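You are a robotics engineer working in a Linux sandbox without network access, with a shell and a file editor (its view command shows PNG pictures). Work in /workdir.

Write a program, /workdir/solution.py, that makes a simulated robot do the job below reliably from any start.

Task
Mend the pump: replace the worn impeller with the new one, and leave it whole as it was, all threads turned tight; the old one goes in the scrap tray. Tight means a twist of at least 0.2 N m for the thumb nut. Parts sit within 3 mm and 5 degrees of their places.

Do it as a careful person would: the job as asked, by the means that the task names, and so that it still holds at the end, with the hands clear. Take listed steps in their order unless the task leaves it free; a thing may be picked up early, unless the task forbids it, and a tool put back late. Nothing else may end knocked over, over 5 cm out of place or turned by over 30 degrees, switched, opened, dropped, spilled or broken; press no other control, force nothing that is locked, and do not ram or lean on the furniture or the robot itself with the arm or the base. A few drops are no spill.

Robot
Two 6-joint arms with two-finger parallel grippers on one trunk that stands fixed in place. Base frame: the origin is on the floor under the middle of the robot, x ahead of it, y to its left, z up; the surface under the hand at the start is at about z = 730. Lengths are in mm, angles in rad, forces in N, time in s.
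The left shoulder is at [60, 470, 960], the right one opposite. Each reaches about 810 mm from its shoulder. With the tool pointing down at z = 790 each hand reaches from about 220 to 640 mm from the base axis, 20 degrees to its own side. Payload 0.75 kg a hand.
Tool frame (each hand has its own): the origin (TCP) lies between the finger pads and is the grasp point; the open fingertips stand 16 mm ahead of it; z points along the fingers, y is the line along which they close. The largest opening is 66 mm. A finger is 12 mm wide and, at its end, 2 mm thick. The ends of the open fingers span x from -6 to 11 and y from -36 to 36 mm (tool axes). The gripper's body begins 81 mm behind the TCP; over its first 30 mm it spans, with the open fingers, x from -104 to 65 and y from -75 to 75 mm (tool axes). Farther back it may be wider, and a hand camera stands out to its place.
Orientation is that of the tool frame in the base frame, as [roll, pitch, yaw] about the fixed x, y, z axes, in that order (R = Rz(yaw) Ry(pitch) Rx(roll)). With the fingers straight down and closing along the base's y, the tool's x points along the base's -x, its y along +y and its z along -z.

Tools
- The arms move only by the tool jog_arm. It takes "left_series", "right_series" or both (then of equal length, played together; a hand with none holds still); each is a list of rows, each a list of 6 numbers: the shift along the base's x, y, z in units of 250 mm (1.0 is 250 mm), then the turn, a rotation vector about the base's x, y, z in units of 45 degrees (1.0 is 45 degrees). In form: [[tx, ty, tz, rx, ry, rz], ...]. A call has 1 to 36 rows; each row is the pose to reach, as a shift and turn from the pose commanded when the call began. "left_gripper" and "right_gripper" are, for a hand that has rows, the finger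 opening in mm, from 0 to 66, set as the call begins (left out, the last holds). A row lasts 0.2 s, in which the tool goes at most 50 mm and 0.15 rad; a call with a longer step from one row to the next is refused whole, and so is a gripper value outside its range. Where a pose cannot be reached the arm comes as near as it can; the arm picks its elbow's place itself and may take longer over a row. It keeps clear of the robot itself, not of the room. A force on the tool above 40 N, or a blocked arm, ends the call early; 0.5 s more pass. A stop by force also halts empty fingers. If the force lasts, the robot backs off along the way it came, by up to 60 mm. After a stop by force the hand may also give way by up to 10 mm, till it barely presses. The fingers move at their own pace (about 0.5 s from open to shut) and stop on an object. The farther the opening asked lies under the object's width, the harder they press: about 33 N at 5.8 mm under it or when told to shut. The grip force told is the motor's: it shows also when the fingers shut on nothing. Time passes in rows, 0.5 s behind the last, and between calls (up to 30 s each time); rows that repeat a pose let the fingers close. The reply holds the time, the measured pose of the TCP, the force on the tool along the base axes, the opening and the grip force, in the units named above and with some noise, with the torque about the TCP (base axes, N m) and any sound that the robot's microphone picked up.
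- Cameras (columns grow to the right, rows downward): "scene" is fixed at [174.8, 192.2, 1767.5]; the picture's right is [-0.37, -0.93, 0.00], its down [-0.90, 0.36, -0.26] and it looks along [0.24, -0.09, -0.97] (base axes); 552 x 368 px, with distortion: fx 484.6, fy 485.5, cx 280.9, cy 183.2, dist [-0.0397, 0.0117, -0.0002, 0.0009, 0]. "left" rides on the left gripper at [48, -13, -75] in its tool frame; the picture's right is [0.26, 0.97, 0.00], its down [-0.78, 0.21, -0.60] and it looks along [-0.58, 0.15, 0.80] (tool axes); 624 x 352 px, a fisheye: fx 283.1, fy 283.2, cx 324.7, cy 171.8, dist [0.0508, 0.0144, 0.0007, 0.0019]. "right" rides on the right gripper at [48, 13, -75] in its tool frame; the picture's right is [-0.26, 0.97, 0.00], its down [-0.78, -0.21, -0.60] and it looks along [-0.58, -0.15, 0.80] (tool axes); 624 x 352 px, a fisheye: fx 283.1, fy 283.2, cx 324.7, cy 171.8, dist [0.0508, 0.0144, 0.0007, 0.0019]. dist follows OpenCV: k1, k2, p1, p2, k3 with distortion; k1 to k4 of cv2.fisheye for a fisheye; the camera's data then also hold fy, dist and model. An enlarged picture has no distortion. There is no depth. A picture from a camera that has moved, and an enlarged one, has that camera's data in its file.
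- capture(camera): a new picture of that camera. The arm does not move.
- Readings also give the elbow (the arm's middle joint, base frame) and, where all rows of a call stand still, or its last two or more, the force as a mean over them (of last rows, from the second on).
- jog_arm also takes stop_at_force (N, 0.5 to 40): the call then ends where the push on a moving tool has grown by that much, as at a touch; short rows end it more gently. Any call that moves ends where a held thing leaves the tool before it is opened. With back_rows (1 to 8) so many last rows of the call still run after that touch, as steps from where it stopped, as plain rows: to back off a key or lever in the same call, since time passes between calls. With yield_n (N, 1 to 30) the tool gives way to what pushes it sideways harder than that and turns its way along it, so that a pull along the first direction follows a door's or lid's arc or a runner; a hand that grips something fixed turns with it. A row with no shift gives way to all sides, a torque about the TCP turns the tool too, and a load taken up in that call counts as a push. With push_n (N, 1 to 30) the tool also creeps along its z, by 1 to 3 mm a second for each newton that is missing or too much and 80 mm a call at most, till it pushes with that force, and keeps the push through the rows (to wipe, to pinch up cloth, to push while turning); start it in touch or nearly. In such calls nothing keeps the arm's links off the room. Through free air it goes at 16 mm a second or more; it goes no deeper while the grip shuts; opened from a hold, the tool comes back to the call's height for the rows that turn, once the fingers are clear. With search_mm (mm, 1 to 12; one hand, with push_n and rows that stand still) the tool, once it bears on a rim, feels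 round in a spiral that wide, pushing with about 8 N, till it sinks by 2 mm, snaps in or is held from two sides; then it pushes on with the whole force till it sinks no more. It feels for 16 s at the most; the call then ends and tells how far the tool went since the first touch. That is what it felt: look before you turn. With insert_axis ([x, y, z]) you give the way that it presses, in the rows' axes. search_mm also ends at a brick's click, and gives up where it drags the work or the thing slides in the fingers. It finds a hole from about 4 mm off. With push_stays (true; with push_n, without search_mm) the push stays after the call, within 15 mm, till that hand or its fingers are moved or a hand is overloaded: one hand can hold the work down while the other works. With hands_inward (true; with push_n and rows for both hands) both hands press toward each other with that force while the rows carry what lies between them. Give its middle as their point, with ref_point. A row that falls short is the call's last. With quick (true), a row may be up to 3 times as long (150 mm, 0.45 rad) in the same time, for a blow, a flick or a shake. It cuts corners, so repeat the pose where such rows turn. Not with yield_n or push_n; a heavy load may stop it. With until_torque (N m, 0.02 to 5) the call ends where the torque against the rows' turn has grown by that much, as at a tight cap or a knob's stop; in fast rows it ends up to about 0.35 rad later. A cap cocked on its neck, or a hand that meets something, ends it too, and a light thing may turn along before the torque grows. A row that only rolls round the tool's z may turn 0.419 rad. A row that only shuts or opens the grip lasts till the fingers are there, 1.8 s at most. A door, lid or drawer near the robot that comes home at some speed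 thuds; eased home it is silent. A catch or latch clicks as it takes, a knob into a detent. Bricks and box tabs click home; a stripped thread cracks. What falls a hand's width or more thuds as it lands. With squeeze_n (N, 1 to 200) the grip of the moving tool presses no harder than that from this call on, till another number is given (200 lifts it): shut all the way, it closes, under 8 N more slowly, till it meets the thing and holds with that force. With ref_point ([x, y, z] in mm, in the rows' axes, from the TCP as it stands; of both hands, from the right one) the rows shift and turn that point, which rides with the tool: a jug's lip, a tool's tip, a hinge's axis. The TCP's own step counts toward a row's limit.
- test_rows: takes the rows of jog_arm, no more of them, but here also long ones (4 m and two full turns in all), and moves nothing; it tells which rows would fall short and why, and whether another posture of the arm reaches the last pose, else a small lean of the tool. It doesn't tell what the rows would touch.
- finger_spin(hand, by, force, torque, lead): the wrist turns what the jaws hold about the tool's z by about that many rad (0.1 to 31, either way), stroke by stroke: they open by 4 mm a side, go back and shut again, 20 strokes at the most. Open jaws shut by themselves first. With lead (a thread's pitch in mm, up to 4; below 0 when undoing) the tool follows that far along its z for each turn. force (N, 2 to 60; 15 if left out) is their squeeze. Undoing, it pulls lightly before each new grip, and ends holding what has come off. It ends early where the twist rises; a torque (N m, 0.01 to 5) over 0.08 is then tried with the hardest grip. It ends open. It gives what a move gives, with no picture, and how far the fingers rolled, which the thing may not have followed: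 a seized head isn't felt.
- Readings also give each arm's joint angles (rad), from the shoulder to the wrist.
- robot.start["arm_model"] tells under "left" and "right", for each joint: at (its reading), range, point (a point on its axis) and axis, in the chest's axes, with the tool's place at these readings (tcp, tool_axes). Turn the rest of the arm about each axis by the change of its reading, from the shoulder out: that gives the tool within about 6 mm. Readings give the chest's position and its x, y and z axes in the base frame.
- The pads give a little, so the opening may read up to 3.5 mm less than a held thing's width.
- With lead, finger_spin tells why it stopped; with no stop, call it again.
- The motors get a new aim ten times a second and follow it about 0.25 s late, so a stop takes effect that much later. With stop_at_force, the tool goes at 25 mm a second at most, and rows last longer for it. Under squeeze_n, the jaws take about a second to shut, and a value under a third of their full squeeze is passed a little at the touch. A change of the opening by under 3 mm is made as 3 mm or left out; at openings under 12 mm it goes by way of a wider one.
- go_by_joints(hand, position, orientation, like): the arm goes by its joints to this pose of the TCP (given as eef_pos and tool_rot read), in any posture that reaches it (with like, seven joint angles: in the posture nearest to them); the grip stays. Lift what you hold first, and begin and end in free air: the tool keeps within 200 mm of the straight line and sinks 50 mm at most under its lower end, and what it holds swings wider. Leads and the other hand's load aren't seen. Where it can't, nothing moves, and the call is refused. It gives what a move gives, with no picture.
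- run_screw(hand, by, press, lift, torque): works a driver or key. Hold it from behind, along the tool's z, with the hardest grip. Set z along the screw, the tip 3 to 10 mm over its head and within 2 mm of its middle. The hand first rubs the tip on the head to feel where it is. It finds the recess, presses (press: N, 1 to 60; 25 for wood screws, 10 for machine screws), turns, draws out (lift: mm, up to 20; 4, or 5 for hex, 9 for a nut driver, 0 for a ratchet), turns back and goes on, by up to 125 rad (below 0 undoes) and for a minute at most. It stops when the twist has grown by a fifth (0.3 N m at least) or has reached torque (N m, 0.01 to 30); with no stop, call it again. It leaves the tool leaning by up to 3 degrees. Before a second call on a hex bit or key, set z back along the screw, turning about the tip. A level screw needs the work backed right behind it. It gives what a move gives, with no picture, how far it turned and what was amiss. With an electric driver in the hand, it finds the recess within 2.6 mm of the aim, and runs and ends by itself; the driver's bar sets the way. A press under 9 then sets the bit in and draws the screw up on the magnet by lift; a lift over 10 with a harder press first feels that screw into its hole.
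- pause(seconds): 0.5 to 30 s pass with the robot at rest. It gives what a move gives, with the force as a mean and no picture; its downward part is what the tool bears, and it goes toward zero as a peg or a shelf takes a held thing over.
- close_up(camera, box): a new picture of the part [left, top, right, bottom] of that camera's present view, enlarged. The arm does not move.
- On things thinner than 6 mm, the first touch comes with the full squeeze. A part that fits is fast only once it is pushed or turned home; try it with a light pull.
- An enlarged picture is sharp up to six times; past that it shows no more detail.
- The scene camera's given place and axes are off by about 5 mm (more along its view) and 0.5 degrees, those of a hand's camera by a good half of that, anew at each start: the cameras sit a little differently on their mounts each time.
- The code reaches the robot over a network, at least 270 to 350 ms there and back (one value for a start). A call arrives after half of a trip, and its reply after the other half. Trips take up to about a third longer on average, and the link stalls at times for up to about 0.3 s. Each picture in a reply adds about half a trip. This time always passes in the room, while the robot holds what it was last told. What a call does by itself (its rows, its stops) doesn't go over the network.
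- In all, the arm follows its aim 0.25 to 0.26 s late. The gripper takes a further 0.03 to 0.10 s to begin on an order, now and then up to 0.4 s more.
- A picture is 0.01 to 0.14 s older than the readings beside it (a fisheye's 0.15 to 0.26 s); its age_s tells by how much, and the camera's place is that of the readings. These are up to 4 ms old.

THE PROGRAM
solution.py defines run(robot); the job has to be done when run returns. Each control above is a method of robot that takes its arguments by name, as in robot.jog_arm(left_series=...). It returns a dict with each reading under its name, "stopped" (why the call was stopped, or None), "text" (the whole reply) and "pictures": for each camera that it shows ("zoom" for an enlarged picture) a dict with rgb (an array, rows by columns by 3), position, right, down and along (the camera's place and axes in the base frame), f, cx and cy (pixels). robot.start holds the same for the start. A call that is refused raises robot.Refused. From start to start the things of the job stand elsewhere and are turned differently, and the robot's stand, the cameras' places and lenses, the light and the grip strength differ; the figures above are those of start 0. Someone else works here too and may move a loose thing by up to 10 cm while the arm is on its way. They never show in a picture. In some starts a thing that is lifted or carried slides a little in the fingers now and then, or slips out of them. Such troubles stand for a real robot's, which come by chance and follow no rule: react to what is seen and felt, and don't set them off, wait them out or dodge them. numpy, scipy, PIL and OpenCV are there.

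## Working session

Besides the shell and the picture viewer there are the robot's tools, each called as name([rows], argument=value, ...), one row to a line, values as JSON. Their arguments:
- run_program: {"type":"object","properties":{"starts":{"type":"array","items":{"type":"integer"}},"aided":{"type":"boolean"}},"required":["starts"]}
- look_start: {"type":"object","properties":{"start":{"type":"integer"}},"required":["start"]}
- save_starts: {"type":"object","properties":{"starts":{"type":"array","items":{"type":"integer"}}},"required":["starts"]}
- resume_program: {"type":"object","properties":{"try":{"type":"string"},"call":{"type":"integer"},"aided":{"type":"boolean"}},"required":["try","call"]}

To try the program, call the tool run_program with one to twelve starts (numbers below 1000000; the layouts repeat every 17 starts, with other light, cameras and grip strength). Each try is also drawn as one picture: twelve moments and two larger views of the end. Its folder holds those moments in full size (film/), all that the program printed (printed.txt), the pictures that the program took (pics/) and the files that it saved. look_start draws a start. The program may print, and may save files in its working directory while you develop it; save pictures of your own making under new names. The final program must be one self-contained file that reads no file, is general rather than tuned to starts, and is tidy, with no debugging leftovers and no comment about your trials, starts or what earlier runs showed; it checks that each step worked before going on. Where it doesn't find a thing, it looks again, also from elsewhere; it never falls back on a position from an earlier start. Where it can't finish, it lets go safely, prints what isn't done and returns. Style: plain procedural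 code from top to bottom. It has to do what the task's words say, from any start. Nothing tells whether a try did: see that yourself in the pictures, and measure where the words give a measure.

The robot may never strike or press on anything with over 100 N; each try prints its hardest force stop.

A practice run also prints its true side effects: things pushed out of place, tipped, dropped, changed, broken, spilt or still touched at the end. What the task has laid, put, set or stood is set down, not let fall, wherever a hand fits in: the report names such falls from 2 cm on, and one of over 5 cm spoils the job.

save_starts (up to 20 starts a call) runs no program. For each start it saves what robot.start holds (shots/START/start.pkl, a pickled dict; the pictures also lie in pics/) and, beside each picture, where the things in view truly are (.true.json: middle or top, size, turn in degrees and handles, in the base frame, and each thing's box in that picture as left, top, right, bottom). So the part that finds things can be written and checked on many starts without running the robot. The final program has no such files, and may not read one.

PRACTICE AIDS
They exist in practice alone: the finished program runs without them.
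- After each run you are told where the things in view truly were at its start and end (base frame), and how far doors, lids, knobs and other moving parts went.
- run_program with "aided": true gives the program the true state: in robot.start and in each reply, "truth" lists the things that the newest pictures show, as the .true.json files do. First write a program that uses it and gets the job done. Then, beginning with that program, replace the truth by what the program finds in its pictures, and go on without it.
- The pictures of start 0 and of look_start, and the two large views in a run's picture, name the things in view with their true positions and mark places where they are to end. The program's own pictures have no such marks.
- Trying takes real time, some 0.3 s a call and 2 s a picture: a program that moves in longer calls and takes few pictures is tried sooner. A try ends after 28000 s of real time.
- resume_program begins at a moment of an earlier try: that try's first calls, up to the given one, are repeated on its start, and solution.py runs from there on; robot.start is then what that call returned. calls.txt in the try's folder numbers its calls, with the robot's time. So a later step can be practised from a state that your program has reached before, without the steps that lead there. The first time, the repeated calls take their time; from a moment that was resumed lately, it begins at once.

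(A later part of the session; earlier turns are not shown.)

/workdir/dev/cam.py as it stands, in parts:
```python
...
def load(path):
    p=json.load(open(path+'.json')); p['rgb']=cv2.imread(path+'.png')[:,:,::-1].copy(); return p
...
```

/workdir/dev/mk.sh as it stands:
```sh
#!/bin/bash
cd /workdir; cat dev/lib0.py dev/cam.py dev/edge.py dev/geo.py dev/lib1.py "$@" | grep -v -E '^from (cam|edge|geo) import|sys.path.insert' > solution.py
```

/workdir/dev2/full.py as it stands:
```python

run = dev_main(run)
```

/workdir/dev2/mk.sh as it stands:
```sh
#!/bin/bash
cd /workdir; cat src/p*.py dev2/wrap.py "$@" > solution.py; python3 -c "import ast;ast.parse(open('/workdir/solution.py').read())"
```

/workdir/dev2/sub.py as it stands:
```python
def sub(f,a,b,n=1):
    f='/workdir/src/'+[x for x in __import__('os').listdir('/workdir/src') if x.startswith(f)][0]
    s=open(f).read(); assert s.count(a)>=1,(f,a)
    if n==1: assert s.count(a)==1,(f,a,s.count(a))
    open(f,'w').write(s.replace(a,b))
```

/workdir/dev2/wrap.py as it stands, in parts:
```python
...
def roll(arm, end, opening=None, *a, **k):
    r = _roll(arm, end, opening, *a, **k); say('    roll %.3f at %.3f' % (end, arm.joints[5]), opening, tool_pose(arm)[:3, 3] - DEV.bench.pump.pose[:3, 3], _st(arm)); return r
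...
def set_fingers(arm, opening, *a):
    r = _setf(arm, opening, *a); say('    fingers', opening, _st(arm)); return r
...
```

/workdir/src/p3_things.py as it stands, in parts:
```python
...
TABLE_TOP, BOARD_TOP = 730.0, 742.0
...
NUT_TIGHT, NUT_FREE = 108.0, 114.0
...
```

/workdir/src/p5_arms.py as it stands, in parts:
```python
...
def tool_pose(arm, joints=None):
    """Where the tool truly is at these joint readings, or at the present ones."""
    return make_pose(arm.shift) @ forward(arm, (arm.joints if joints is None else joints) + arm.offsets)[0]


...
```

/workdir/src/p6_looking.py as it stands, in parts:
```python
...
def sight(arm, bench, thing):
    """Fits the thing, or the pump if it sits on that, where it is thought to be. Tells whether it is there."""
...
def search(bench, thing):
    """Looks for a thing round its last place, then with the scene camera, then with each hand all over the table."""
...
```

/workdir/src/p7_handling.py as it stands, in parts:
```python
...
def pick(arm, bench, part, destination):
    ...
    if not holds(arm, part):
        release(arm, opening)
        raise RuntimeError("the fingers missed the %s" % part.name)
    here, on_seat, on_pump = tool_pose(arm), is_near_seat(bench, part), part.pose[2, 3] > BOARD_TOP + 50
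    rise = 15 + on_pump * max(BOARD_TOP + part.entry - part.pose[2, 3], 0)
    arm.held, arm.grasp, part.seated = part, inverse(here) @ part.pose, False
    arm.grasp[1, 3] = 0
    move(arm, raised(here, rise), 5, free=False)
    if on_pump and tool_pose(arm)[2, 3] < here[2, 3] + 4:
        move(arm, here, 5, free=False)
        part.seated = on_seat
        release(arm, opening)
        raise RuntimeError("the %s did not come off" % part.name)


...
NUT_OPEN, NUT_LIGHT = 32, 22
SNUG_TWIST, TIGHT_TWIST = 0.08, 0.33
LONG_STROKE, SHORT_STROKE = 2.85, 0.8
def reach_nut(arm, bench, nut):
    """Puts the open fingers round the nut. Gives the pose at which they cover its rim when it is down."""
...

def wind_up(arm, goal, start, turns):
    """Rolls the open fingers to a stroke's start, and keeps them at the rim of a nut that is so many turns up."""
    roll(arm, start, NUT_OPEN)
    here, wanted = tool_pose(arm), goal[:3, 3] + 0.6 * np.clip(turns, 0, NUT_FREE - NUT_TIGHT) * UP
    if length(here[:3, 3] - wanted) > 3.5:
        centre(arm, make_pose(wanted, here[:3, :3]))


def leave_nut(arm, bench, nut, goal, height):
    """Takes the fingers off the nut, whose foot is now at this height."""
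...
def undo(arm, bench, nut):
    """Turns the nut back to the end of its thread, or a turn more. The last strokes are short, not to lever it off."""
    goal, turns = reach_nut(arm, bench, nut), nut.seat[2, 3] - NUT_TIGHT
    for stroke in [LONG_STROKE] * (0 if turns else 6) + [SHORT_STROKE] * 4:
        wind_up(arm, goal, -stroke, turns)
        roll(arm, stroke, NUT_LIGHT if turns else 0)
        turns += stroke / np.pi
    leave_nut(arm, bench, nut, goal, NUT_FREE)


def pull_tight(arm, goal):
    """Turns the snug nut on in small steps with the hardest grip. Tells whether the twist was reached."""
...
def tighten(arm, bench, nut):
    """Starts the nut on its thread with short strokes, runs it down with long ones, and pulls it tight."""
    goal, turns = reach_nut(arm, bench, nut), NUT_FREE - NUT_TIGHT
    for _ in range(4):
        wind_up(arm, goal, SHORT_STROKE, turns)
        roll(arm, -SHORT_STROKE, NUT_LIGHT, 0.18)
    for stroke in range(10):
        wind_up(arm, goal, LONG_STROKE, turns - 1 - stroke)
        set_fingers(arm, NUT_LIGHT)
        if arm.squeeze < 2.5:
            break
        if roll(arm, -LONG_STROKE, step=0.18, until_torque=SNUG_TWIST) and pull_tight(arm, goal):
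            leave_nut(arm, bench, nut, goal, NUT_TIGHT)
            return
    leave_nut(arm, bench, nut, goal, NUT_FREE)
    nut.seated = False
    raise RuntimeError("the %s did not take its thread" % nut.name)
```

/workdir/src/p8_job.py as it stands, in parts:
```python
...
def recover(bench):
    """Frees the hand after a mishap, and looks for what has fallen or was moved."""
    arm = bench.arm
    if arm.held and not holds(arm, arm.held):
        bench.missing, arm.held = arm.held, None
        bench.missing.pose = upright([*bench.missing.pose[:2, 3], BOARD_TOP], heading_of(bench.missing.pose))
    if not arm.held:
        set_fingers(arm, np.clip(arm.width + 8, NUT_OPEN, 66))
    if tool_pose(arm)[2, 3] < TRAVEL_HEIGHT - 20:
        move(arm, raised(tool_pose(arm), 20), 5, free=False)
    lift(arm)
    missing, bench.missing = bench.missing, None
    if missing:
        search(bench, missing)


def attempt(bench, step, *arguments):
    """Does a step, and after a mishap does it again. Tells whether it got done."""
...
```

```bash
cd /workdir && python3 dev2/slips.py 0 2>&1 | tail -60; ls runs | tr '\n' ' '; grep "slipped" runs/*/printed.txt; df -h /workdir | tail -1
```

```text
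Traceback (most recent call last):
  File "/workdir/dev2/slips.py", line 8, in <module>
    s=l['r'].get('stopped') or ''
      ~^^^^^
KeyError: 'r'
002_start0 003_start0 004_start0 005_start0 006_start0 007_start16 007_start2 007_start4 007_start9 008_start1 008_start2 008_start20 008_start30 009_start0 009_start2 009_start4 009_start9 010_start0 010_start4 010_start9 011_start0 011_start4 012_start0 012_start2 013_start0 014_start0 015_start0 015_start1 015_start2 015_start3 016_start1 017_start1 018_start1 019_start0 020_start0 021_start1 021_start2 021_start3 021_start4 022_start3 022_start5 022_start6 022_start7 022_start8 023_start6 024_start10 024_start11 024_start12 024_start3 024_start8 024_start9 025_start3 026_start3 027_start3 028_start3 029_start3 030_start3 031_start3 032_start13 032_start14 032_start15 032_start19 032_start24 032_start27 032_start33 032_start37 033_start100 033_start101 033_start102 033_start103 033_start104 033_start105 033_start106 033_start107 033_start108 033_start109 033_start110 033_start111 034_start109 035_start109 036_start109 037_start109 038_start100 038_start104 038_start105 038_start107 038_start109 038_start112 038_start113 038_start114 038_start115 038_start116 038_start117 038_start121 039_start104 040_start104 041_start105 041_start107 041_start109 041_start112 041_start121 041_start122 041_start123 041_start124 041_start125 041_start126 041_start127 041_start129 042_start1003 042_start1004 042_start1005 042_start1006 042_start1007 042_start1008 042_start1009 042_start1010 042_start1011 042_start1012 042_start1013 042_start1014 043_start1006 043_start1009 043_start1010 044_start1010 runs/021_start2/printed.txt:Trouble: the new impeller slipped out of the fingers.
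runs/022_start3/printed.txt:Trouble: the new impeller slipped out of the fingers.
runs/033_start100/printed.txt:Trouble: the new impeller slipped out of the fingers.
runs/033_start100/printed.txt:Trouble: the cover slipped out of the fingers.
runs/033_start105/printed.txt:Trouble: the left thumb nut slipped out of the fingers.
runs/033_start108/printed.txt:Trouble: the cover slipped out of the fingers.
runs/033_start109/printed.txt:Trouble: the new impeller slipped out of the fingers.
runs/038_start105/printed.txt:Trouble: the worn impeller slipped out of the fingers.
runs/041_start105/printed.txt:Trouble: the worn impeller slipped out of the fingers.
runs/041_start105/printed.txt:Trouble: the left thumb nut slipped out of the fingers.
runs/041_start122/printed.txt:Trouble: the left thumb nut slipped out of the fingers.
runs/041_start129/printed.txt:Trouble: the cover slipped out of the fingers.
runs/042_start1004/printed.txt:Trouble: the worn impeller slipped out of the fingers.
runs/042_start1006/printed.txt:Trouble: the right thumb nut slipped out of the fingers.
runs/042_start1007/printed.txt:Trouble: the worn impeller slipped out of the fingers.
runs/042_start1007/printed.txt:Trouble: the right thumb nut slipped out of the fingers.
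runs/042_start1010/printed.txt:Trouble: the right thumb nut slipped out of the fingers.
runs/042_start1010/printed.txt:Trouble: the right thumb nut slipped out of the fingers.
runs/042_start1010/printed.txt:Trouble: the right thumb nut slipped out of the fingers.
runs/042_start1010/printed.txt:Trouble: the right thumb nut slipped out of the fingers.
runs/042_start1010/printed.txt:Trouble: the right thumb nut slipped out of the fingers.
runs/042_start1010/printed.txt:Trouble: the right thumb nut slipped out of the fingers.
runs/042_start1010/printed.txt:Trouble: the right thumb nut slipped out of the fingers.
runs/042_start1010/printed.txt:Trouble: the right thumb nut slipped out of the fingers.
runs/043_start1010/printed.txt:Trouble: the right thumb nut slipped out of the fingers.
runs/043_start1010/printed.txt:Trouble: the left thumb nut slipped out of the fingers.
/dev/vda        252G  5.8G   76G   8% /
```

```bash
cd /workdir && python3 dev2/slips.py 02 03 04 2>&1 | tail -60; ls runs/032_start13 | head -30
```

```text
021_start2 new impeller insert t since grip 4.1 grip [398.   2. 776.] at [396.   4. 863.] [(398, 7, 753, 0)]
022_start3 new impeller park t since grip 4.5 grip [ 623. -142.  773.] at [ 620. -143.  892.] [(633, -150, 750, 14)]
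030_start3 ? None t since grip 85.7 grip [ 621. -140.  929.] at [456. -65. 925.] None
033_start100 cover pick t since grip 2.2 grip [481. 436. 769.] at [482. 435. 786.] [(481, 436, 754, 0)]
033_start105 left thumb nut pick t since grip 2.3 grip [479. 197. 878.] at [478. 198. 897.] [(478, 198, 865, 23), (409, 309, 750, 0)]
033_start105 ? None t since grip 28.3 grip [479. 197. 878.] at [489. 217. 872.] None
033_start108 cover park t since grip 10.1 grip [430. 131. 869.] at [485. 435. 827.] [(486, 434, 754, 0)]
033_start109 new impeller pick t since grip 2.3 grip [442. -60. 770.] at [444. -59. 789.] [(443, -60, 753, 0)]
036_start109 ? None t since grip 73.5 grip [479.  11. 882.] at [483.  24. 881.] None
038_start105 worn impeller park t since grip 8.1 grip [480. 131. 850.] at [359.  -3. 923.] [(358, 0, 753, 0)]
041_start105 worn impeller pick t since grip 3.2 grip [480. 131. 848.] at [479. 132. 894.] [(480, 130, 831, 0)]
041_start105 left thumb nut insert t since grip 4.5 grip [477. 310. 764.] at [478. 311. 876.] [(472, 323, 752, 37), (480, 64, 858, 0)]
041_start122 left thumb nut insert t since grip 4.6 grip [479. 310. 765.] at [478. 311. 856.] [(477, 313, 750, 0), (480, 64, 858, 0)]
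041_start129 cover set_down t since grip 17.5 grip [478.  85. 864.] at [528. 387. 787.] [(531, 385, 754, 0)]
043_start1010 right thumb nut park t since grip 5.2 grip [479.  14. 882.] at [477.  17. 908.] [(483, 144, 858, 0), (484, 12, 864, 0)]
043_start1010 left thumb nut insert t since grip 4.8 grip [483. 258. 765.] at [484. 258. 906.] [(477, 252, 750, 0), (482, 12, 858, 0)]
calls.txt
dev.txt
film
film.png
fits.pkl
log.pkl
pics
printed.txt
solution.py
state_00.pkl
state_01.pkl
state_02.pkl
state_03.pkl
state_04.pkl
state_05.pkl
state_06.pkl
state_07.pkl
state_08.pkl
state_09.pkl
state_10.pkl
state_11.pkl
state_12.pkl
state_13.pkl
```

```bash
cd /workdir && python3 - <<'E'
import pickle,numpy as np
np.set_printoptions(precision=1,suppress=True,linewidth=170)
L=pickle.load(open('runs/043_start1010/log.pkl','rb'))
for l in L[19:62]:
    r=l['r']
    if 'left_joint angles' not in r: continue
    j=np.array(r['left_joint angles'])[[0,1,3,4,5,6]]*1000
    s=l['kw'].get('left_series')
    print(l['n'],l['name'],len(s) if s else '',l['kw'].get('left_gripper'),j,np.array(r['left_eef_pos']),np.array(r['left_ft_force']), (np.array(s[-1])*[250,250,250,45,45,45]) if s else '', r.get('stopped') or '')
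print(L[33]['r']['text'])
E
cat runs/044_start1010/printed.txt
```

```text
20 jog_arm 20 66.0 [ 834.  909.  550.  -10. 1466.  -40.] [473.8  16.  935.8] [-2.   2.3 -0.5] [  99.2 -158.5   10.     7.3    7.    -4.4] 
21 jog_arm 4 66.0 [ 834.  918.  595.   -9. 1417.  -42.] [475.1  14.6 917. ] [ 4.8 -5.5  0.7] [  0.5  -0.4 -17.7   0.3   0.3  -0. ] 
23 jog_arm 7 32.0 [ 831.  941.  642.   -7. 1367.  -45.] [476.   16.1 889.2] [-0.5  0.4 -1.3] [  0.8  -0.6 -20.2   0.1   0.   -0. ] 
24 jog_arm 5 None [ 833.  927.  719.  -10. 1283.  -45.] [476.5  14.9 874.8] [-5.1  6.3 -2.2] [  0.7  -0.7 -21.2  -0.1  -0.1   0. ] 
25 jog_arm 3 None [ 833.  927.  723.   -9. 1279.  -42.] [476.5  14.6 874. ] [ 4.3 -5.4  0.2] [-0.   0.  -0.3 -0.1 -0.1  0.1] 
26 go_by_joints  None [ 833.  927.  723.   -9. 1279.  -42.] [476.5  14.7 874.1] [ 0.4 -0.6 -0.3]  
27 jog_arm 10 32.0 [  833.   927.   719.    -9.  1283. -2838.] [476.3  14.7 874.8] [ 2.  -2.3  0. ] [   0.     0.     0.    27.7  -28.4 -156. ] 
28 jog_arm 17 0.0 [ 834.  923.  726.  -10. 1276. 2843.] [476.5  14.4 875.1] [ 1.8 -2.1  0.1] [  0.    0.    0.  -56.2  57.6 316.5] 
29 jog_arm 17 32.0 [  833.   923.   724.   -10.  1276. -2836.] [476.7  14.4 875.3] [ 5.2 -6.   1.7] [   0.     0.     0.    56.2  -57.6 -316.5] 
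30 jog_arm 17 22.0 [ 833.  927.  723.   -7. 1272. 2836.] [477.   13.9 874.2] [ 4.1 -6.3  1.8] [  0.    0.    0.  -56.2  57.6 316.5] 
31 jog_arm 17 32.0 [  833.   925.   719.    -9.  1285. -2847.] [476.3  14.7 875.2] [-1.1  1.3 -0.3] [   0.     0.     0.    56.2  -57.6 -316.5] 
32 jog_arm 17 22.0 [ 833.  925.  721.   -7. 1279. 2836.] [476.6  14.3 875.1] [-1.   1.6  0.3] [  0.    0.    0.  -56.2  57.6 316.5] 
33 jog_arm 17 32.0 [  859.   925.   744.    10.  1302. -2803.] [455.4   8.3 866.7] [-14.3   7.    0.4] [   0.     0.     0.    56.2  -57.6 -316.5] 
34 jog_arm 7 None [  843.   991.   607.    33.  1419. -2817.] [459.8  11.8 867.6] [-21.7  15.1  -4.5] [-0.4  0.3  0.5  0.9  2.8  1.2] 
35 jog_arm 3 None [  841.   991.   607.    28.  1415. -2817.] [461.3  12.2 867.4] [-19.6  12.3  -1. ] [ 1.7  0.8  1.4  0.1 -0.1  0. ] 
36 jog_arm 3 None [  822.   995.   593.    14.  1384. -2838.] [478.4  15.5 871.1] [ 2.6 -4.9 -0.3] [ 0.7  0.2  0.3 -0.1 -0.1  0. ] 
37 jog_arm 3 None [  824.   995.   585.    12.  1396. -2836.] [477.2  15.7 873.7] [ 1.9 -2.5 -0.8] [-0.2 -0.5  0.1  0.   0.1 -0. ] 
38 jog_arm 3 None [  824.   995.   581.    12.  1398. -2836.] [477.8  15.6 875.3] [-3.6  3.7 -0.5] [-0.2 -0.2  0.3 -0.  -0.  -0. ] 
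39 go_by_joints  None [  824.   995.   588.    12.  1389. -2836.] [477.7  15.4 872.6] [ 7.3 -7.7  1. ]  
40 jog_arm 17 22.0 [ 824.  995.  574.   12. 1393. 2836.] [479.4  14.  877.3] [ 8.3 -9.2  5.7] [  0.    0.    0.  -41.8  50.7 319.1] 
41 jog_arm 17 32.0 [  822.   993.   579.    10.  1398. -2838.] [478.7  15.8 876.7] [0.1 1.6 0.3] [   0.     0.     0.    41.9  -50.8 -319.9] 
42 jog_arm 17 22.0 [ 824.  990.  572.   10. 1398. 2843.] [479.2  14.1 881.2] [ 1.3 -0.7  3.4] [  0.    0.    0.  -41.9  50.8 319.9] 
43 jog_arm 17 32.0 [  820.   990.   578.    12.  1403. -2836.] [479.   16.8 879.1] [-1.6  1.8  0.6] [   0.     0.     0.    41.9  -50.8 -319.9] 
44 jog_arm 4 None [  826.   990.   602.    12.  1382. -2833.] [476.6  15.4 872.1] [ 0.8 -1.6 -0.4] [-1.6 -0.7  0.3 -0.2 -0.1  0.8] 
45 jog_arm 3 None [  826.   990.   593.    10.  1395. -2833.] [476.3  16.1 874.7] [-4.8  5.7 -2.6] [-0.1 -0.1  0.7  0.1  0.1 -0. ] 
46 jog_arm 3 None [  826.   990.   581.    10.  1400. -2833.] [477.1  15.2 878.3] [-6.2  7.3 -2.1] [-0.  -0.2  0.3 -0.1 -0.1 -0. ] 
47 jog_arm 3 None [  826.   990.   586.    10.  1396. -2833.] [476.7  15.1 876.9] [-3.6  4.5 -2.1] [-0.2 -0.1 -0.2 -0.  -0.  -0. ] 
48 jog_arm 3 None [  826.   990.   588.    10.  1395. -2833.] [476.8  15.  876.4] [ 4.4 -5.1 -0.6] [-0.  -0.1 -0.3  0.   0.  -0. ] 
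49 go_by_joints  None [  826.   988.   585.    10.  1401. -2833.] [476.6  15.5 877.5] [-6.1  6.4 -1.5]  
50 jog_arm 17 22.0 [ 824.  983.  583.    9. 1391. 2838.] [479.2  14.1 882.1] [ 6.3 -5.1  8. ] [  0.    0.    0.  -43.1  51.6 318.6] 
51 jog_arm 12 32.0 [ 826.  983.  599.   10. 1388. -787.] [476.9  14.8 877.7] [ 6.5 -6.5  0.8] [   0.     0.     0.    27.7  -33.1 -204.6] 
52 jog_arm 7 22.0 [ 829.  981.  604.    7. 1381.  785.] [475.9  13.6 876.3] [ 5.6 -7.2  0.1] [  0.    0.    0.  -12.1  14.5  89.7] 
53 jog_arm 7 32.0 [ 826.  981.  588.   10. 1393. -787.] [477.3  14.3 880.7] [ 3.3 -3.3  1.2] [  0.    0.    0.   12.1 -14.5 -89.7] 
54 jog_arm 4 None [ 826.  976.  623.   10. 1367. -789.] [476.4  15.  873.7] [-1.3  0.9 -2. ] [-0.4 -0.1 -0.1 -0.5 -0.1  0.7] 
55 jog_arm 3 None [ 826.  976.  623.   10. 1368. -789.] [476.4  15.5 874. ] [ 6.4 -7.2  0.5] [-0.   0.   0.5  0.1  0.1  0. ] 
56 jog_arm 3 None [ 826.  976.  621.   12. 1370. -787.] [476.3  15.8 874.3] [ 4.4 -4.7 -0.4] [-0.  -0.   0.2  0.   0.   0. ] 
57 jog_arm 3 None [ 824.  976.  604.   14. 1384. -791.] [477.2  15.3 879.9] [ 1.7 -1.   0.1] [-0.1 -0.1  0.3 -0.  -0.  -0. ] 
58 jog_arm 3 None [ 826.  976.  606.   12. 1379. -785.] [477.1  14.1 879.5] [ 0.9 -1.2  0.6] [-0.2 -0.1 -0.2  0.   0.   0. ] 
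59 go_by_joints  None [ 826.  976.  606.   10. 1379. -785.] [477.2  14.4 879.5] [-3.7  3.8 -2. ]  
60 jog_arm 7 22.0 [ 827.  974.  606.    9. 1377.  792.] [477.6  13.9 880.1] [-0.2  0.2 -0.7] [  0.    0.    0.  -12.6  15.2  88.6] 
61 jog_arm 7 32.0 [ 827.  974.  604.   14. 1379. -785.] [476.8  13.3 880.6] [-2.4  2.9 -2. ] [  0.    0.    0.   12.7 -15.4 -89.5] 
t: 88.4
left_eef_pos: [455.4, 8.3, 866.7]
left_tool_rot: [3.076, -0.157, -0.513]
left_ft_force: [-14.3, 7.0, 0.4]
left_torque: [0.01, 0.28, 0.42]
left_grip_width: 32.2
left_grip_force: 1.0
left_joint angles: [0.859, 0.925, 0.0, 0.744, 0.01, 1.302, -2.803]
left_elbow: [240.0, 261.2, 1093.1]
right_eef_pos: [330.3, -600.5, 1010.6]
right_tool_rot: [3.141, 0.004, 2.691]
right_ft_force: [-0.2, 0.6, -0.5]
right_torque: [0.04, -0.01, 0.0]
right_grip_width: 66.0
right_grip_force: 0.0
right_joint angles: [-0.45, -0.182, 0.0, 1.939, 0.0, 1.381, 0.0]
right_elbow: [63.8, -472.1, 1265.9]
left joints allow a turn about the tool's z of: [0.175, -5.76]
chest position: [-0.6, 0.1, 959.8]
chest axes: [[1.0, 0.0, 0.0005], [0.0, 1.0, -0.0003], [-0.0005, 0.0003, 1.0]]
off (0, 0, 0) at [ -1.8 -64.5 131. ]
31:-0,0,-0/-0.01 17:-1,0,0/0.01 3:-0,0,-0/0.01 -11:-1,0,-0/0.03 -26:-0,-0,-0/0.01 -40:-1,1,-0/0.00 -55:-1,1,-3/-0.04 -69:-4,-1,-3/0.01
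off (0, 0, -3) at [ -0.8 -64.8 131.2]
31:-0,0,0/0.00 17:-0,0,1/0.01 3:-0,-0,0/-0.01 -11:-0,-0,1/0.02 -26:-0,-0,1/0.01 -40:0,0,1/-0.04 -55:0,-0,1/-0.02 -69:-1,0,0/-0.02 -84:-1,0,1/-0.00 -98:-0,0,0/0.02 -112:-0,0,1/0.05
off (0, 0, -6) at [ -0.6 -64.5 127.7]
31:-0,-1,-0/-0.01 17:-1,0,-1/0.01 3:-1,1,-1/-0.03 -11:-0,-0,-1/0.01 -26:-3,-1,-1/0.01 -40:-6,-4,-1/-0.10
off (0, 2, 3) at [ -2.  -62.4 133.7]
31:-1,1,-4/0.01 17:-2,1,-4/0.00 3:-1,2,-3/-0.01 -11:-1,0,-2/-0.02 -25:-0,1,-2/0.02 -40:0,1,-2/-0.01 -55:2,2,-1/-0.05 -70:1,0,0/-0.03 -84:-1,-0,0/-0.03 -98:-0,-0,1/-0.01 -113:-0,-0,2/0.02
off (0, 2, 0) at [ -1.7 -62.5 130.9]
31:-0,0,0/0.04 17:-0,-0,-3/-0.06 3:-1,1,-2/0.01 -11:-1,1,-1/-0.00 -26:-0,1,-1/-0.02 -40:-0,1,-1/0.02 -55:1,1,0/-0.03 -70:-0,0,-0/-0.04 -84:-0,0,0/-0.01 -98:-0,1,0/-0.02 -112:0,0,-1/0.00
```

```bash
cd /workdir && cat dev2/nutz.py; python3 dev2/nutz.py 041 3 | head -40; cat dev2/lay.py; python3 dev2/lay.py | head -30
```

```text
import re,glob,sys,numpy as np
for f in sorted(glob.glob('/workdir/runs/%s_*/dev.txt'%sys.argv[1])):
    cur=None; out=[]; lean=0
    for l in open(f):
        m=re.search(r'\] (UNDO|TIGHTEN) left (\w+)',l)
        if m: cur=[m.group(1)[0]+m.group(2)[0],[],0,None]; out.append(cur)
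        m=re.search(r'move left \(.*tilt (\S+) (\S+)\)',l)
        if m and cur and not cur[1]: cur[2]=np.hypot(float(m.group(1)),float(m.group(2)))
        m=re.search(r'roll \S+ at \S+ \S+ \[\s*(\S+)\s+(\S+)\s+(\S+)\s*\]',l)
        if m and cur: cur[1].append([float(x) for x in m.groups()])
    s=[]
    for n,p,lean,_ in out:
        p=np.array(p)
        if len(p) and lean>float(sys.argv[2]): s.append('%s lean %.0f z %.0f/%.1f/%.0f xy %.1f'%(n,lean,p[:,2].min(),p[:,2].mean(),p[:,2].max(),np.hypot(p[:,0],abs(p[:,1])-66).max()))
    if s: print(f.split('/')[-2],' | '.join(s))
041_start109 Ur lean 12 z 127/131.1/136 xy 3.9 | Tr lean 12 z 129/132.7/137 xy 4.3
041_start112 Ur lean 13 z 131/133.1/136 xy 3.2 | Tr lean 14 z 130/133.8/138 xy 4.0
041_start121 Ur lean 11 z 130/133.4/139 xy 3.5 | Tr lean 11 z 129/132.2/139 xy 5.1
041_start126 Ur lean 12 z 130/134.0/137 xy 2.7 | Tr lean 12 z 130/133.3/138 xy 3.5
041_start129 Ur lean 13 z 126/131.7/135 xy 3.7 | Tr lean 13 z 131/132.8/138 xy 4.8
exec(open('/workdir/dev2/off.py').read())
import __main__
seen={}
for run in sorted(glob.glob('/workdir/runs/03[238]_*'))+sorted(glob.glob('/workdir/runs/024_*')):
    k=int(run.split('start')[1])%17
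    f=run+'/state_09.pkl'
    if k in seen or not os.path.exists(f): continue
    try: n,b=pickle.load(open(f,'rb'))
    except Exception as e: print(run,e); continue
    a=b.left; seat=b.pump.pose@b.cover.seat
    seen[k]=(run[14:],b.pump.pose[:2,3],np.degrees(heading_of(b.pump.pose)),np.degrees(bearing(a,seat[:3,3])),lean_for(a,seat,True),lean_for(a,seat,False),b.cover.pose[:2,3],np.degrees(bearing(a,b.cover.pose[:3,3])),lean_for(a,b.cover.pose,True))
for k in sorted(seen): print(k,'%s %s head %.0f bearing %.0f lean %.2f %.2f | cover %s bearing %.0f lean %.2f'%seen[k])
0 033_start102 [422.11 235.34] head 0 bearing -33 lean 0.00 0.00 | cover [474.56 540.33] bearing 9 lean 0.00
1 033_start103 [427.03 129.57] head 0 bearing -43 lean 0.00 0.00 | cover [480.17 434.85] bearing -5 lean 0.00
2 032_start19 [537.41 124.07] head 0 bearing -36 lean 0.11 0.00 | cover [591.7  429.56] bearing -3 lean 0.00
3 032_start37 [487.15 122.45] head 0 bearing -39 lean 0.00 0.00 | cover [539.28 426.88] bearing -4 lean 0.00
4 033_start106 [425.87 131.34] head -0 bearing -44 lean 0.00 0.00 | cover [481.   435.39] bearing -5 lean 0.00
5 033_start107 [434.06 130.75] head 1 bearing -42 lean 0.00 0.00 | cover [485.58 435.79] bearing -5 lean 0.00
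6 033_start108 [429.73 130.48] head 0 bearing -42 lean 0.00 0.00 | cover [486.24 435.4 ] bearing -5 lean 0.00
7 032_start24 [481.66  94.99] head 0 bearing -43 lean 0.10 0.00 | cover [534.21 401.08] bearing -10 lean 0.00
8 033_start110 [428.16 146.55] head 0 bearing -42 lean 0.00 0.00 | cover [479.46 452.12] bearing -4 lean 0.00
9 033_start111 [393.12  79.96] head 0 bearing -50 lean 0.00 0.00 | cover [445.1  384.52] bearing -13 lean 0.00
10 032_start27 [483.42  67.93] head -0 bearing -43 lean 0.12 0.00 | cover [539.67 372.36] bearing -10 lean 0.00
11 038_start113 [426.5  128.43] head 0 bearing -43 lean 0.00 0.00 | cover [480.62 432.21] bearing -5 lean 0.00
12 038_start114 [430.66 189.14] head 0 bearing -38 lean 0.00 0.00 | cover [484.28 494.1 ] bearing 2 lean 0.00
13 032_start13 [428.31 127.31] head -0 bearing -44 lean 0.00 0.00 | cover [485.29 431.61] bearing -5 lean 0.00
14 032_start14 [391.52  91.28] head 1 bearing -50 lean 0.00 0.00 | cover [441.81 395.11] bearing -12 lean 0.00
15 032_start15 [427.31 126.91] head -0 bearing -42 lean 0.00 0.00 | cover [481.93 431.69] bearing -5 lean 0.00
16 032_start33 [434.59  81.73] head -1 bearing -47 lean 0.00 0.00 | cover [493.63 385.04] bearing -12 lean 0.00
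```

```bash
cd /workdir && cat > dev2/rise.py <<'E'
import re,glob,sys,numpy as np,collections
D=collections.defaultdict(list)
for f in sorted(sum([glob.glob('/workdir/runs/%s_*/dev.txt'%a) for a in sys.argv[1:]],[])):
    L=open(f).read().split('\n'); name=None
    for i,l in enumerate(L):
        m=re.search(r'\] PICK (\w+) (.*)',l)
        if m: name=m.group(2)
        if name and 'fingers 0 ' in l:
            m=re.search(r'move \w+ \(\S+ \S+ (\S+) .*off \[(.*?)\] F \[(.*?)\]',L[i+1])
            if m and float(m.group(1))>850: D[name].append((float(m.group(2).split()[2]),float(m.group(3).split()[2]),f.split('/')[-2]))
            name=None
for k,v in D.items():
    v.sort(); print(k,len(v),'lag',[x[0] for x in v[:4]],v[0][2],v[-1][0],'Fz',sorted(x[1] for x in v)[:4])
E
python3 dev2/rise.py 032 033 038 041 043; grep -n -A12 "PICK left right thumb" runs/043_start1010/dev.txt | cut -c1-190 | head -32
```

```text
right thumb nut 48 lag [-14.63, -5.15, -4.67, -4.21] 043_start1010 2.63 Fz [-15.3, -2.9, -2.9, -2.5]
left thumb nut 47 lag [-3.93, -3.33, -3.27, -3.19] 032_start19 -0.05 Fz [-2.9, -2.9, -2.6, -2.6]
strainer 47 lag [-10.54, -5.85, -4.11, -3.54] 038_start121 4.09 Fz [-3.2, -3.1, -2.8, -2.4]
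cover 47 lag [-4.65, -4.01, -3.76, -3.6] 043_start1006 0.85 Fz [-4.6, -4.6, -3.9, -3.7]
worn impeller 47 lag [-5.36, -4.25, -4.23, -3.51] 032_start27 1.12 Fz [-4.6, -4.5, -3.9, -3.9]
new impeller 3 lag [-3.02, -3.02, -2.57] 032_start13 -2.57 Fz [-3.3, -2.9, -1.6]
70:[73 175s] PICK left right thumb nut
71-[74 177s]     move left (480.1 16.6 922.0 | h -47.4 tilt 8.5 -9.2) off [-0.13  0.18  4.52 -0.09 -0.12  0.16] F [-0.1  1.1  0. ] T [-0.01  0.    0.01] w 66.0 0
72-[75 177s]   fit 14 pump share 0.78 n 254 (484.8 80.3 742.6 | h -0.1 tilt 0.0 0.0) moved [ 2.89 -0.52  0.17 -0.02  0.01  0.05] [(488.0, 79.0, 802.0, -90.0, 0)]
73-[76 180s]     move left (483.0 16.1 896.2 | h -47.2 tilt 8.9 -9.6) off [-0.58 -0.02  0.82 -0.02 -0.02  0.05] F [-5.5  7.2 -2. ] T [-0.08  0.    0.  ] w 39.1 0
74-[77 182s]     move left (483.0 16.1 880.2 | h -47.2 tilt 8.9 -9.6) off [ 0.6  -0.86  3.83 -0.31 -0.2   0.06] F [-4.3  4.1 -1.4] T [-0.03 -0.01 -0.04] w 39.1 0
75-[81 188s]     settle 4 off [-0.01 -0.35  0.73 -0.18 -0.09  0.07] trim [-0.55  2.84  6.74  1.19 -6.35 -3.45]
76-[82 190s]     fingers 0 F [ 3.1 -2.7  4.2] T [ 0.03  0.26 -0.03] w 24.8 33
77-[83 192s]     move left (483.1 15.3 901.7 | h -47.2 tilt 9.1 -9.8) off [ -0.71   4.25 -14.63   0.95   0.74   0.1 ] F [  1.3   0.3 -15.3] T [ 0.09  0.01 -0.07] w 24.6 33
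78-[84 195s] STOP stopped in row 8 (left hand): the held thing left the tool; the commanded pose is now the measured one
79-[84 195s] TEXT stopped in row 8 (left hand): the held thing left the tool; the commanded pose is now the measured one
80-[85 196s] TROUBLE in park the right thumb nut slipped out of the fingers
81-[85 196s] RECOVER
82-[86 198s]     fingers 32.0 F [ 1.9 -0.5  0.1] T [0.   0.07 0.  ] w 32.0 0
--
127:[114 251s] PICK left right thumb nut
128-[115 253s]     move left (485.0 15.1 922.2 | h -47.2 tilt 9.4 -10.2) off [ 0.26  0.12 -0.55  0.08 -0.04  0.09] F [0.8 0.1 0.7] T [ 0.01  0.01 -0.05] w 65.5 0
129-[116 253s]   fit 35 pump share 0.83 n 259 (485.9 78.8 742.8 | h -0.9 tilt 0.0 0.0) moved [-1.12 -0.27  0.22 -0.03  0.02 -0.72] [(490.0, 78.0, 802.0, -90.0, 0)]
130-[117 256s]     move left (483.1 14.8 896.4 | h -47.3 tilt 9.2 -10.0) off [-0.81  0.25 -5.65  0.35  0.17 -0.12] F [ 1.4 -0.1 -0.4] T [-0.12 -0.04 -0.02] w 38.6 0
131-[118 258s]     move left (483.1 14.8 880.4 | h -47.3 tilt 9.2 -10.0) off [-0.04  0.01 -1.24 -0.03 -0.01  0.16] F [ 4.  -3.6 -0.2] T [-0.11 -0.06 -0.01] w 38.6 0
132-[122 264s]     settle 4 off [-1.05  0.92 -3.75  0.22  0.14  0.06] trim [-0.75  0.58 -3.81  0.7   3.32 -1.15]
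133-[123 266s]     fingers 0 F [ 0.2 -0.8 -0.6] T [-0.01 -0.03  0.  ] w 24.8 33
134-[124 268s]     move left (482.3 15.6 897.0 | h -47.3 tilt 9.1 -9.8) off [-0.27  1.11 -0.9   0.26  0.22  0.08] F [ 1.3 -1.4 -1.1] T [0.11 0.13 0.01] w 24.8 33
135-[125 271s]     move left (482.0 16.7 924.0 | h -47.2 tilt 8.9 -9.6) off [-0.92  0.66  1.29  0.03  0.32  0.01] F [-3.3  4.1 -3.2] T [-0.03 -0.08  0.03] w 24.8 33
136-[126 277s]     move left (414.2 261.2 924.0 | h -30.8 tilt 11.6 -6.8) off [ 0.96  1.02  2.12 -0.21 -0.41  0.19] F [ 0.1 -0.4 -1.1] T [-0.05 -0.03  0.  ] w 24.8 33
137-[127 280s]     move left (414.2 261.2 792.0 | h -30.8 tilt 11.6 -6.8) off [ 1.68 -2.03  1.67 -0.07 -0.22 -0.08] F [ 2.3 -1.5 -1.3] T [0.07 0.08 0.01] w 24.8 33
138-[127 280s] SET_DOWN left
139-[127 280s] CHECK_GRASP left
--
542:[466 992s] PICK left right thumb nut
543-[467 1000s]     move left (417.3 260.1 924.0 | h -30.7 tilt 11.7 -6.9) off [ 1.   -0.9   2.64 -0.25 -0.14 -0.18] F [ 1.7 -1.6  1.6] T [0.03 0.11 0.03] w 65.8 0
544-[468 1002s]     move left (417.3 260.1 808.0 | h -30.7 tilt 11.7 -6.9) off [-0.63  0.57  1.36 -0.04 -0.    0.02] F [-0.6  1.3 -0.4] T [0.04 0.13 0.05] w 65.8 0
545-[469 1002s]   fit 116 right thumb nut share 0.99 n 76 (419.5 259.0 742.7 | h 16.7 tilt 0.0 -0.0) moved [-0.02  0.18  0.32  0.    0.    0.15] [(484.0, 259.0, 750.0, 98.0, 0), (418.0, 258.
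```

```bash
cd /workdir && python3 - <<'E'
exec(open('dev2/sub.py').read())
sub('p7','''def wind_up(arm, goal, start, turns):''','''def strokes_for(goal, turns):
    """Strokes that make so many turns. A leant hand makes short ones, or its lower finger would catch on the bar."""
    stroke = LONG_STROKE if goal[2, 2] < -np.cos(0.09) else SHORT_STROKE
    return [stroke] * int(np.ceil(turns * np.pi / stroke))


def wind_up(arm, goal, start, turns):''')
sub('p7','''    """Turns the nut back to the end of its thread, or a turn more. The last strokes are short, not to lever it off."""
    goal, turns = reach_nut(arm, bench, nut), nut.seat[2, 3] - NUT_TIGHT
    for stroke in [LONG_STROKE] * (0 if turns else 6) + [SHORT_STROKE] * 4:
''','''    """Turns the nut back to the end of its thread, or two turns more. Short last strokes do not lever it off."""
    goal, turns = reach_nut(arm, bench, nut), nut.seat[2, 3] - NUT_TIGHT
    for stroke in ([SHORT_STROKE] * 3 if turns else strokes_for(goal, 5.4)) + [SHORT_STROKE] * 5:
''')
sub('p7','''    for stroke in range(10):
        wind_up(arm, goal, LONG_STROKE, turns - 1 - stroke)
        set_fingers(arm, NUT_LIGHT)
        if arm.squeeze < 2.5:
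            break
        if roll(arm, -LONG_STROKE, step=0.18, until_torque=SNUG_TWIST) and pull_tight(arm, goal):
            leave_nut(arm, bench, nut, goal, NUT_TIGHT)
            return
''','''    for stroke in strokes_for(goal, 9):
        wind_up(arm, goal, stroke, turns - 1)
        set_fingers(arm, NUT_LIGHT)
        if arm.squeeze < 2.5:
            break
        if roll(arm, -stroke, step=0.18, until_torque=SNUG_TWIST) and pull_tight(arm, goal):
            leave_nut(arm, bench, nut, goal, NUT_TIGHT)
            return
        turns -= stroke / np.pi
''')
sub('p7','''    if on_pump and tool_pose(arm)[2, 3] < here[2, 3] + 4:''','''    if on_pump and (tool_pose(arm)[2, 3] < here[2, 3] + 4 or arm.force[2] < -10):''')
sub('p8','''    if missing:
        search(bench, missing)
''','''    if missing:
        search(bench, missing)
        if missing.pose[2, 3] > BOARD_TOP + 50:
            sight(arm, bench, bench.pump)
''')
E
dev2/mk.sh dev2/full.py; awk 'length>120' src/*.py; cat dev2/sum.py
```

```text
import sys,re,glob,os
for a in sys.argv[1:]:
  for run in sorted(glob.glob('/workdir/runs/%s*'%a)):
    if not os.path.exists(run+'/dev.txt'): continue
    L=open(run+'/dev.txt').read().split('\n'); out=[]; step=''; tw=[]
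    for i,l in enumerate(L):
        m=re.match(r'\[(\d+) (\d+)s\] +(.*)',l)
        if not m:
            if l.strip(): out.append(l[:140])
            continue
        n,t,x=m.groups()
        if x.startswith('CHECKPOINT'): step=x.split()[1]
        if x.startswith('TROUBLE'): out.append('%s@%s %s'%(step,n,x[11:]))
        elif x.startswith('FEEL'): out.append('%s@%s feel%s'%(step,n,x[6:9]))
        elif x.startswith('STOP') and 'torque grew' not in x: out.append('%s@%s %s'%(step,n,x[:110]))
        elif x.startswith('TEXT') and not re.search('heard: (pop|snap)$',x): out.append('%s@%s %s'%(step,n,x[:110]))
        elif x.startswith('PULL_TIGHT'):
            k=i+3; v=[]
            while k<len(L) and ' roll ' in L[k] and ' None ' in L[k]: v.append(float(re.search(r'T \[(.*?)\]',L[k]).group(1).split()[-1])); k+=1
            tw.append('%d:%.2f'%(len(v),v[-1] if v else 0))
    print(os.path.basename(run),'n',n,'t',t,'twist',tw,'|',' ; '.join(out))
```

run_program(starts=[1010], aided=true)

```text
start 1010: the program ran to its end; ended at 1149 s after 532 calls; force stops 0; side effects: none; picture: runs/045_start1010/film.png
truly, at the start (base frame, mm): new impeller middle [442.0, -59.0, 753.0], turned -92.0 degrees; pump cover middle [479.0, 80.0, 852.0], turned -90.0 degrees; inlet strainer middle [479.0, 80.0, 863.0], turned -90.0 degrees; thumb nut middle [479.0, 146.0, 858.0], turned -90.0 degrees; thumb nut middle [479.0, 14.0, 858.0], turned -90.0 degrees; scrap tray top [389.0, -190.0, 746.0], turned -90.0 degrees; scrap tray middle [389.0, -190.0, 754.0], turned -90.0 degrees; coolant pump middle [486.0, 80.0, 802.0], turned -90.0 degrees; pump board middle [459.0, 80.0, 742.0], turned -90.0 degrees
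truly, at the end (base frame, mm): new impeller middle [442.0, -59.0, 753.0], turned -92.0 degrees; pump cover middle [479.0, 80.0, 852.0], turned -90.0 degrees; inlet strainer middle [396.0, 385.0, 759.0], turned -90.0 degrees; hub cap middle [479.0, 80.0, 849.0], turned -90.0 degrees; thumb nut middle [480.0, 260.0, 750.0], turned -171.0 degrees; thumb nut middle [412.0, 260.0, 750.0], turned -146.0 degrees; worn impeller middle [479.0, 80.0, 831.0], turned -90.0 degrees; scrap tray top [389.0, -190.0, 746.0], turned -90.0 degrees
Trouble: the cover slipped out of the fingers.
Trouble: the cover is not to be found.
Trouble: the hub cap is not where it was.
Trouble: the pump is not to be found.
Trouble: the hub cap is not where it was.
Trouble: the pump is not to be found.
Trouble: the hub cap is not where it was.
Trouble: the pump is not to be found.
Trouble: the hub cap is not where it was.
Trouble: the pump is not to be found.
Not done: pull off the hub cap; lay the worn impeller in the scrap tray; fit the new impeller; press on the hub cap; fit the cover; fit the strainer; tighten the right thumb nut; tighten the left thumb nut.
```

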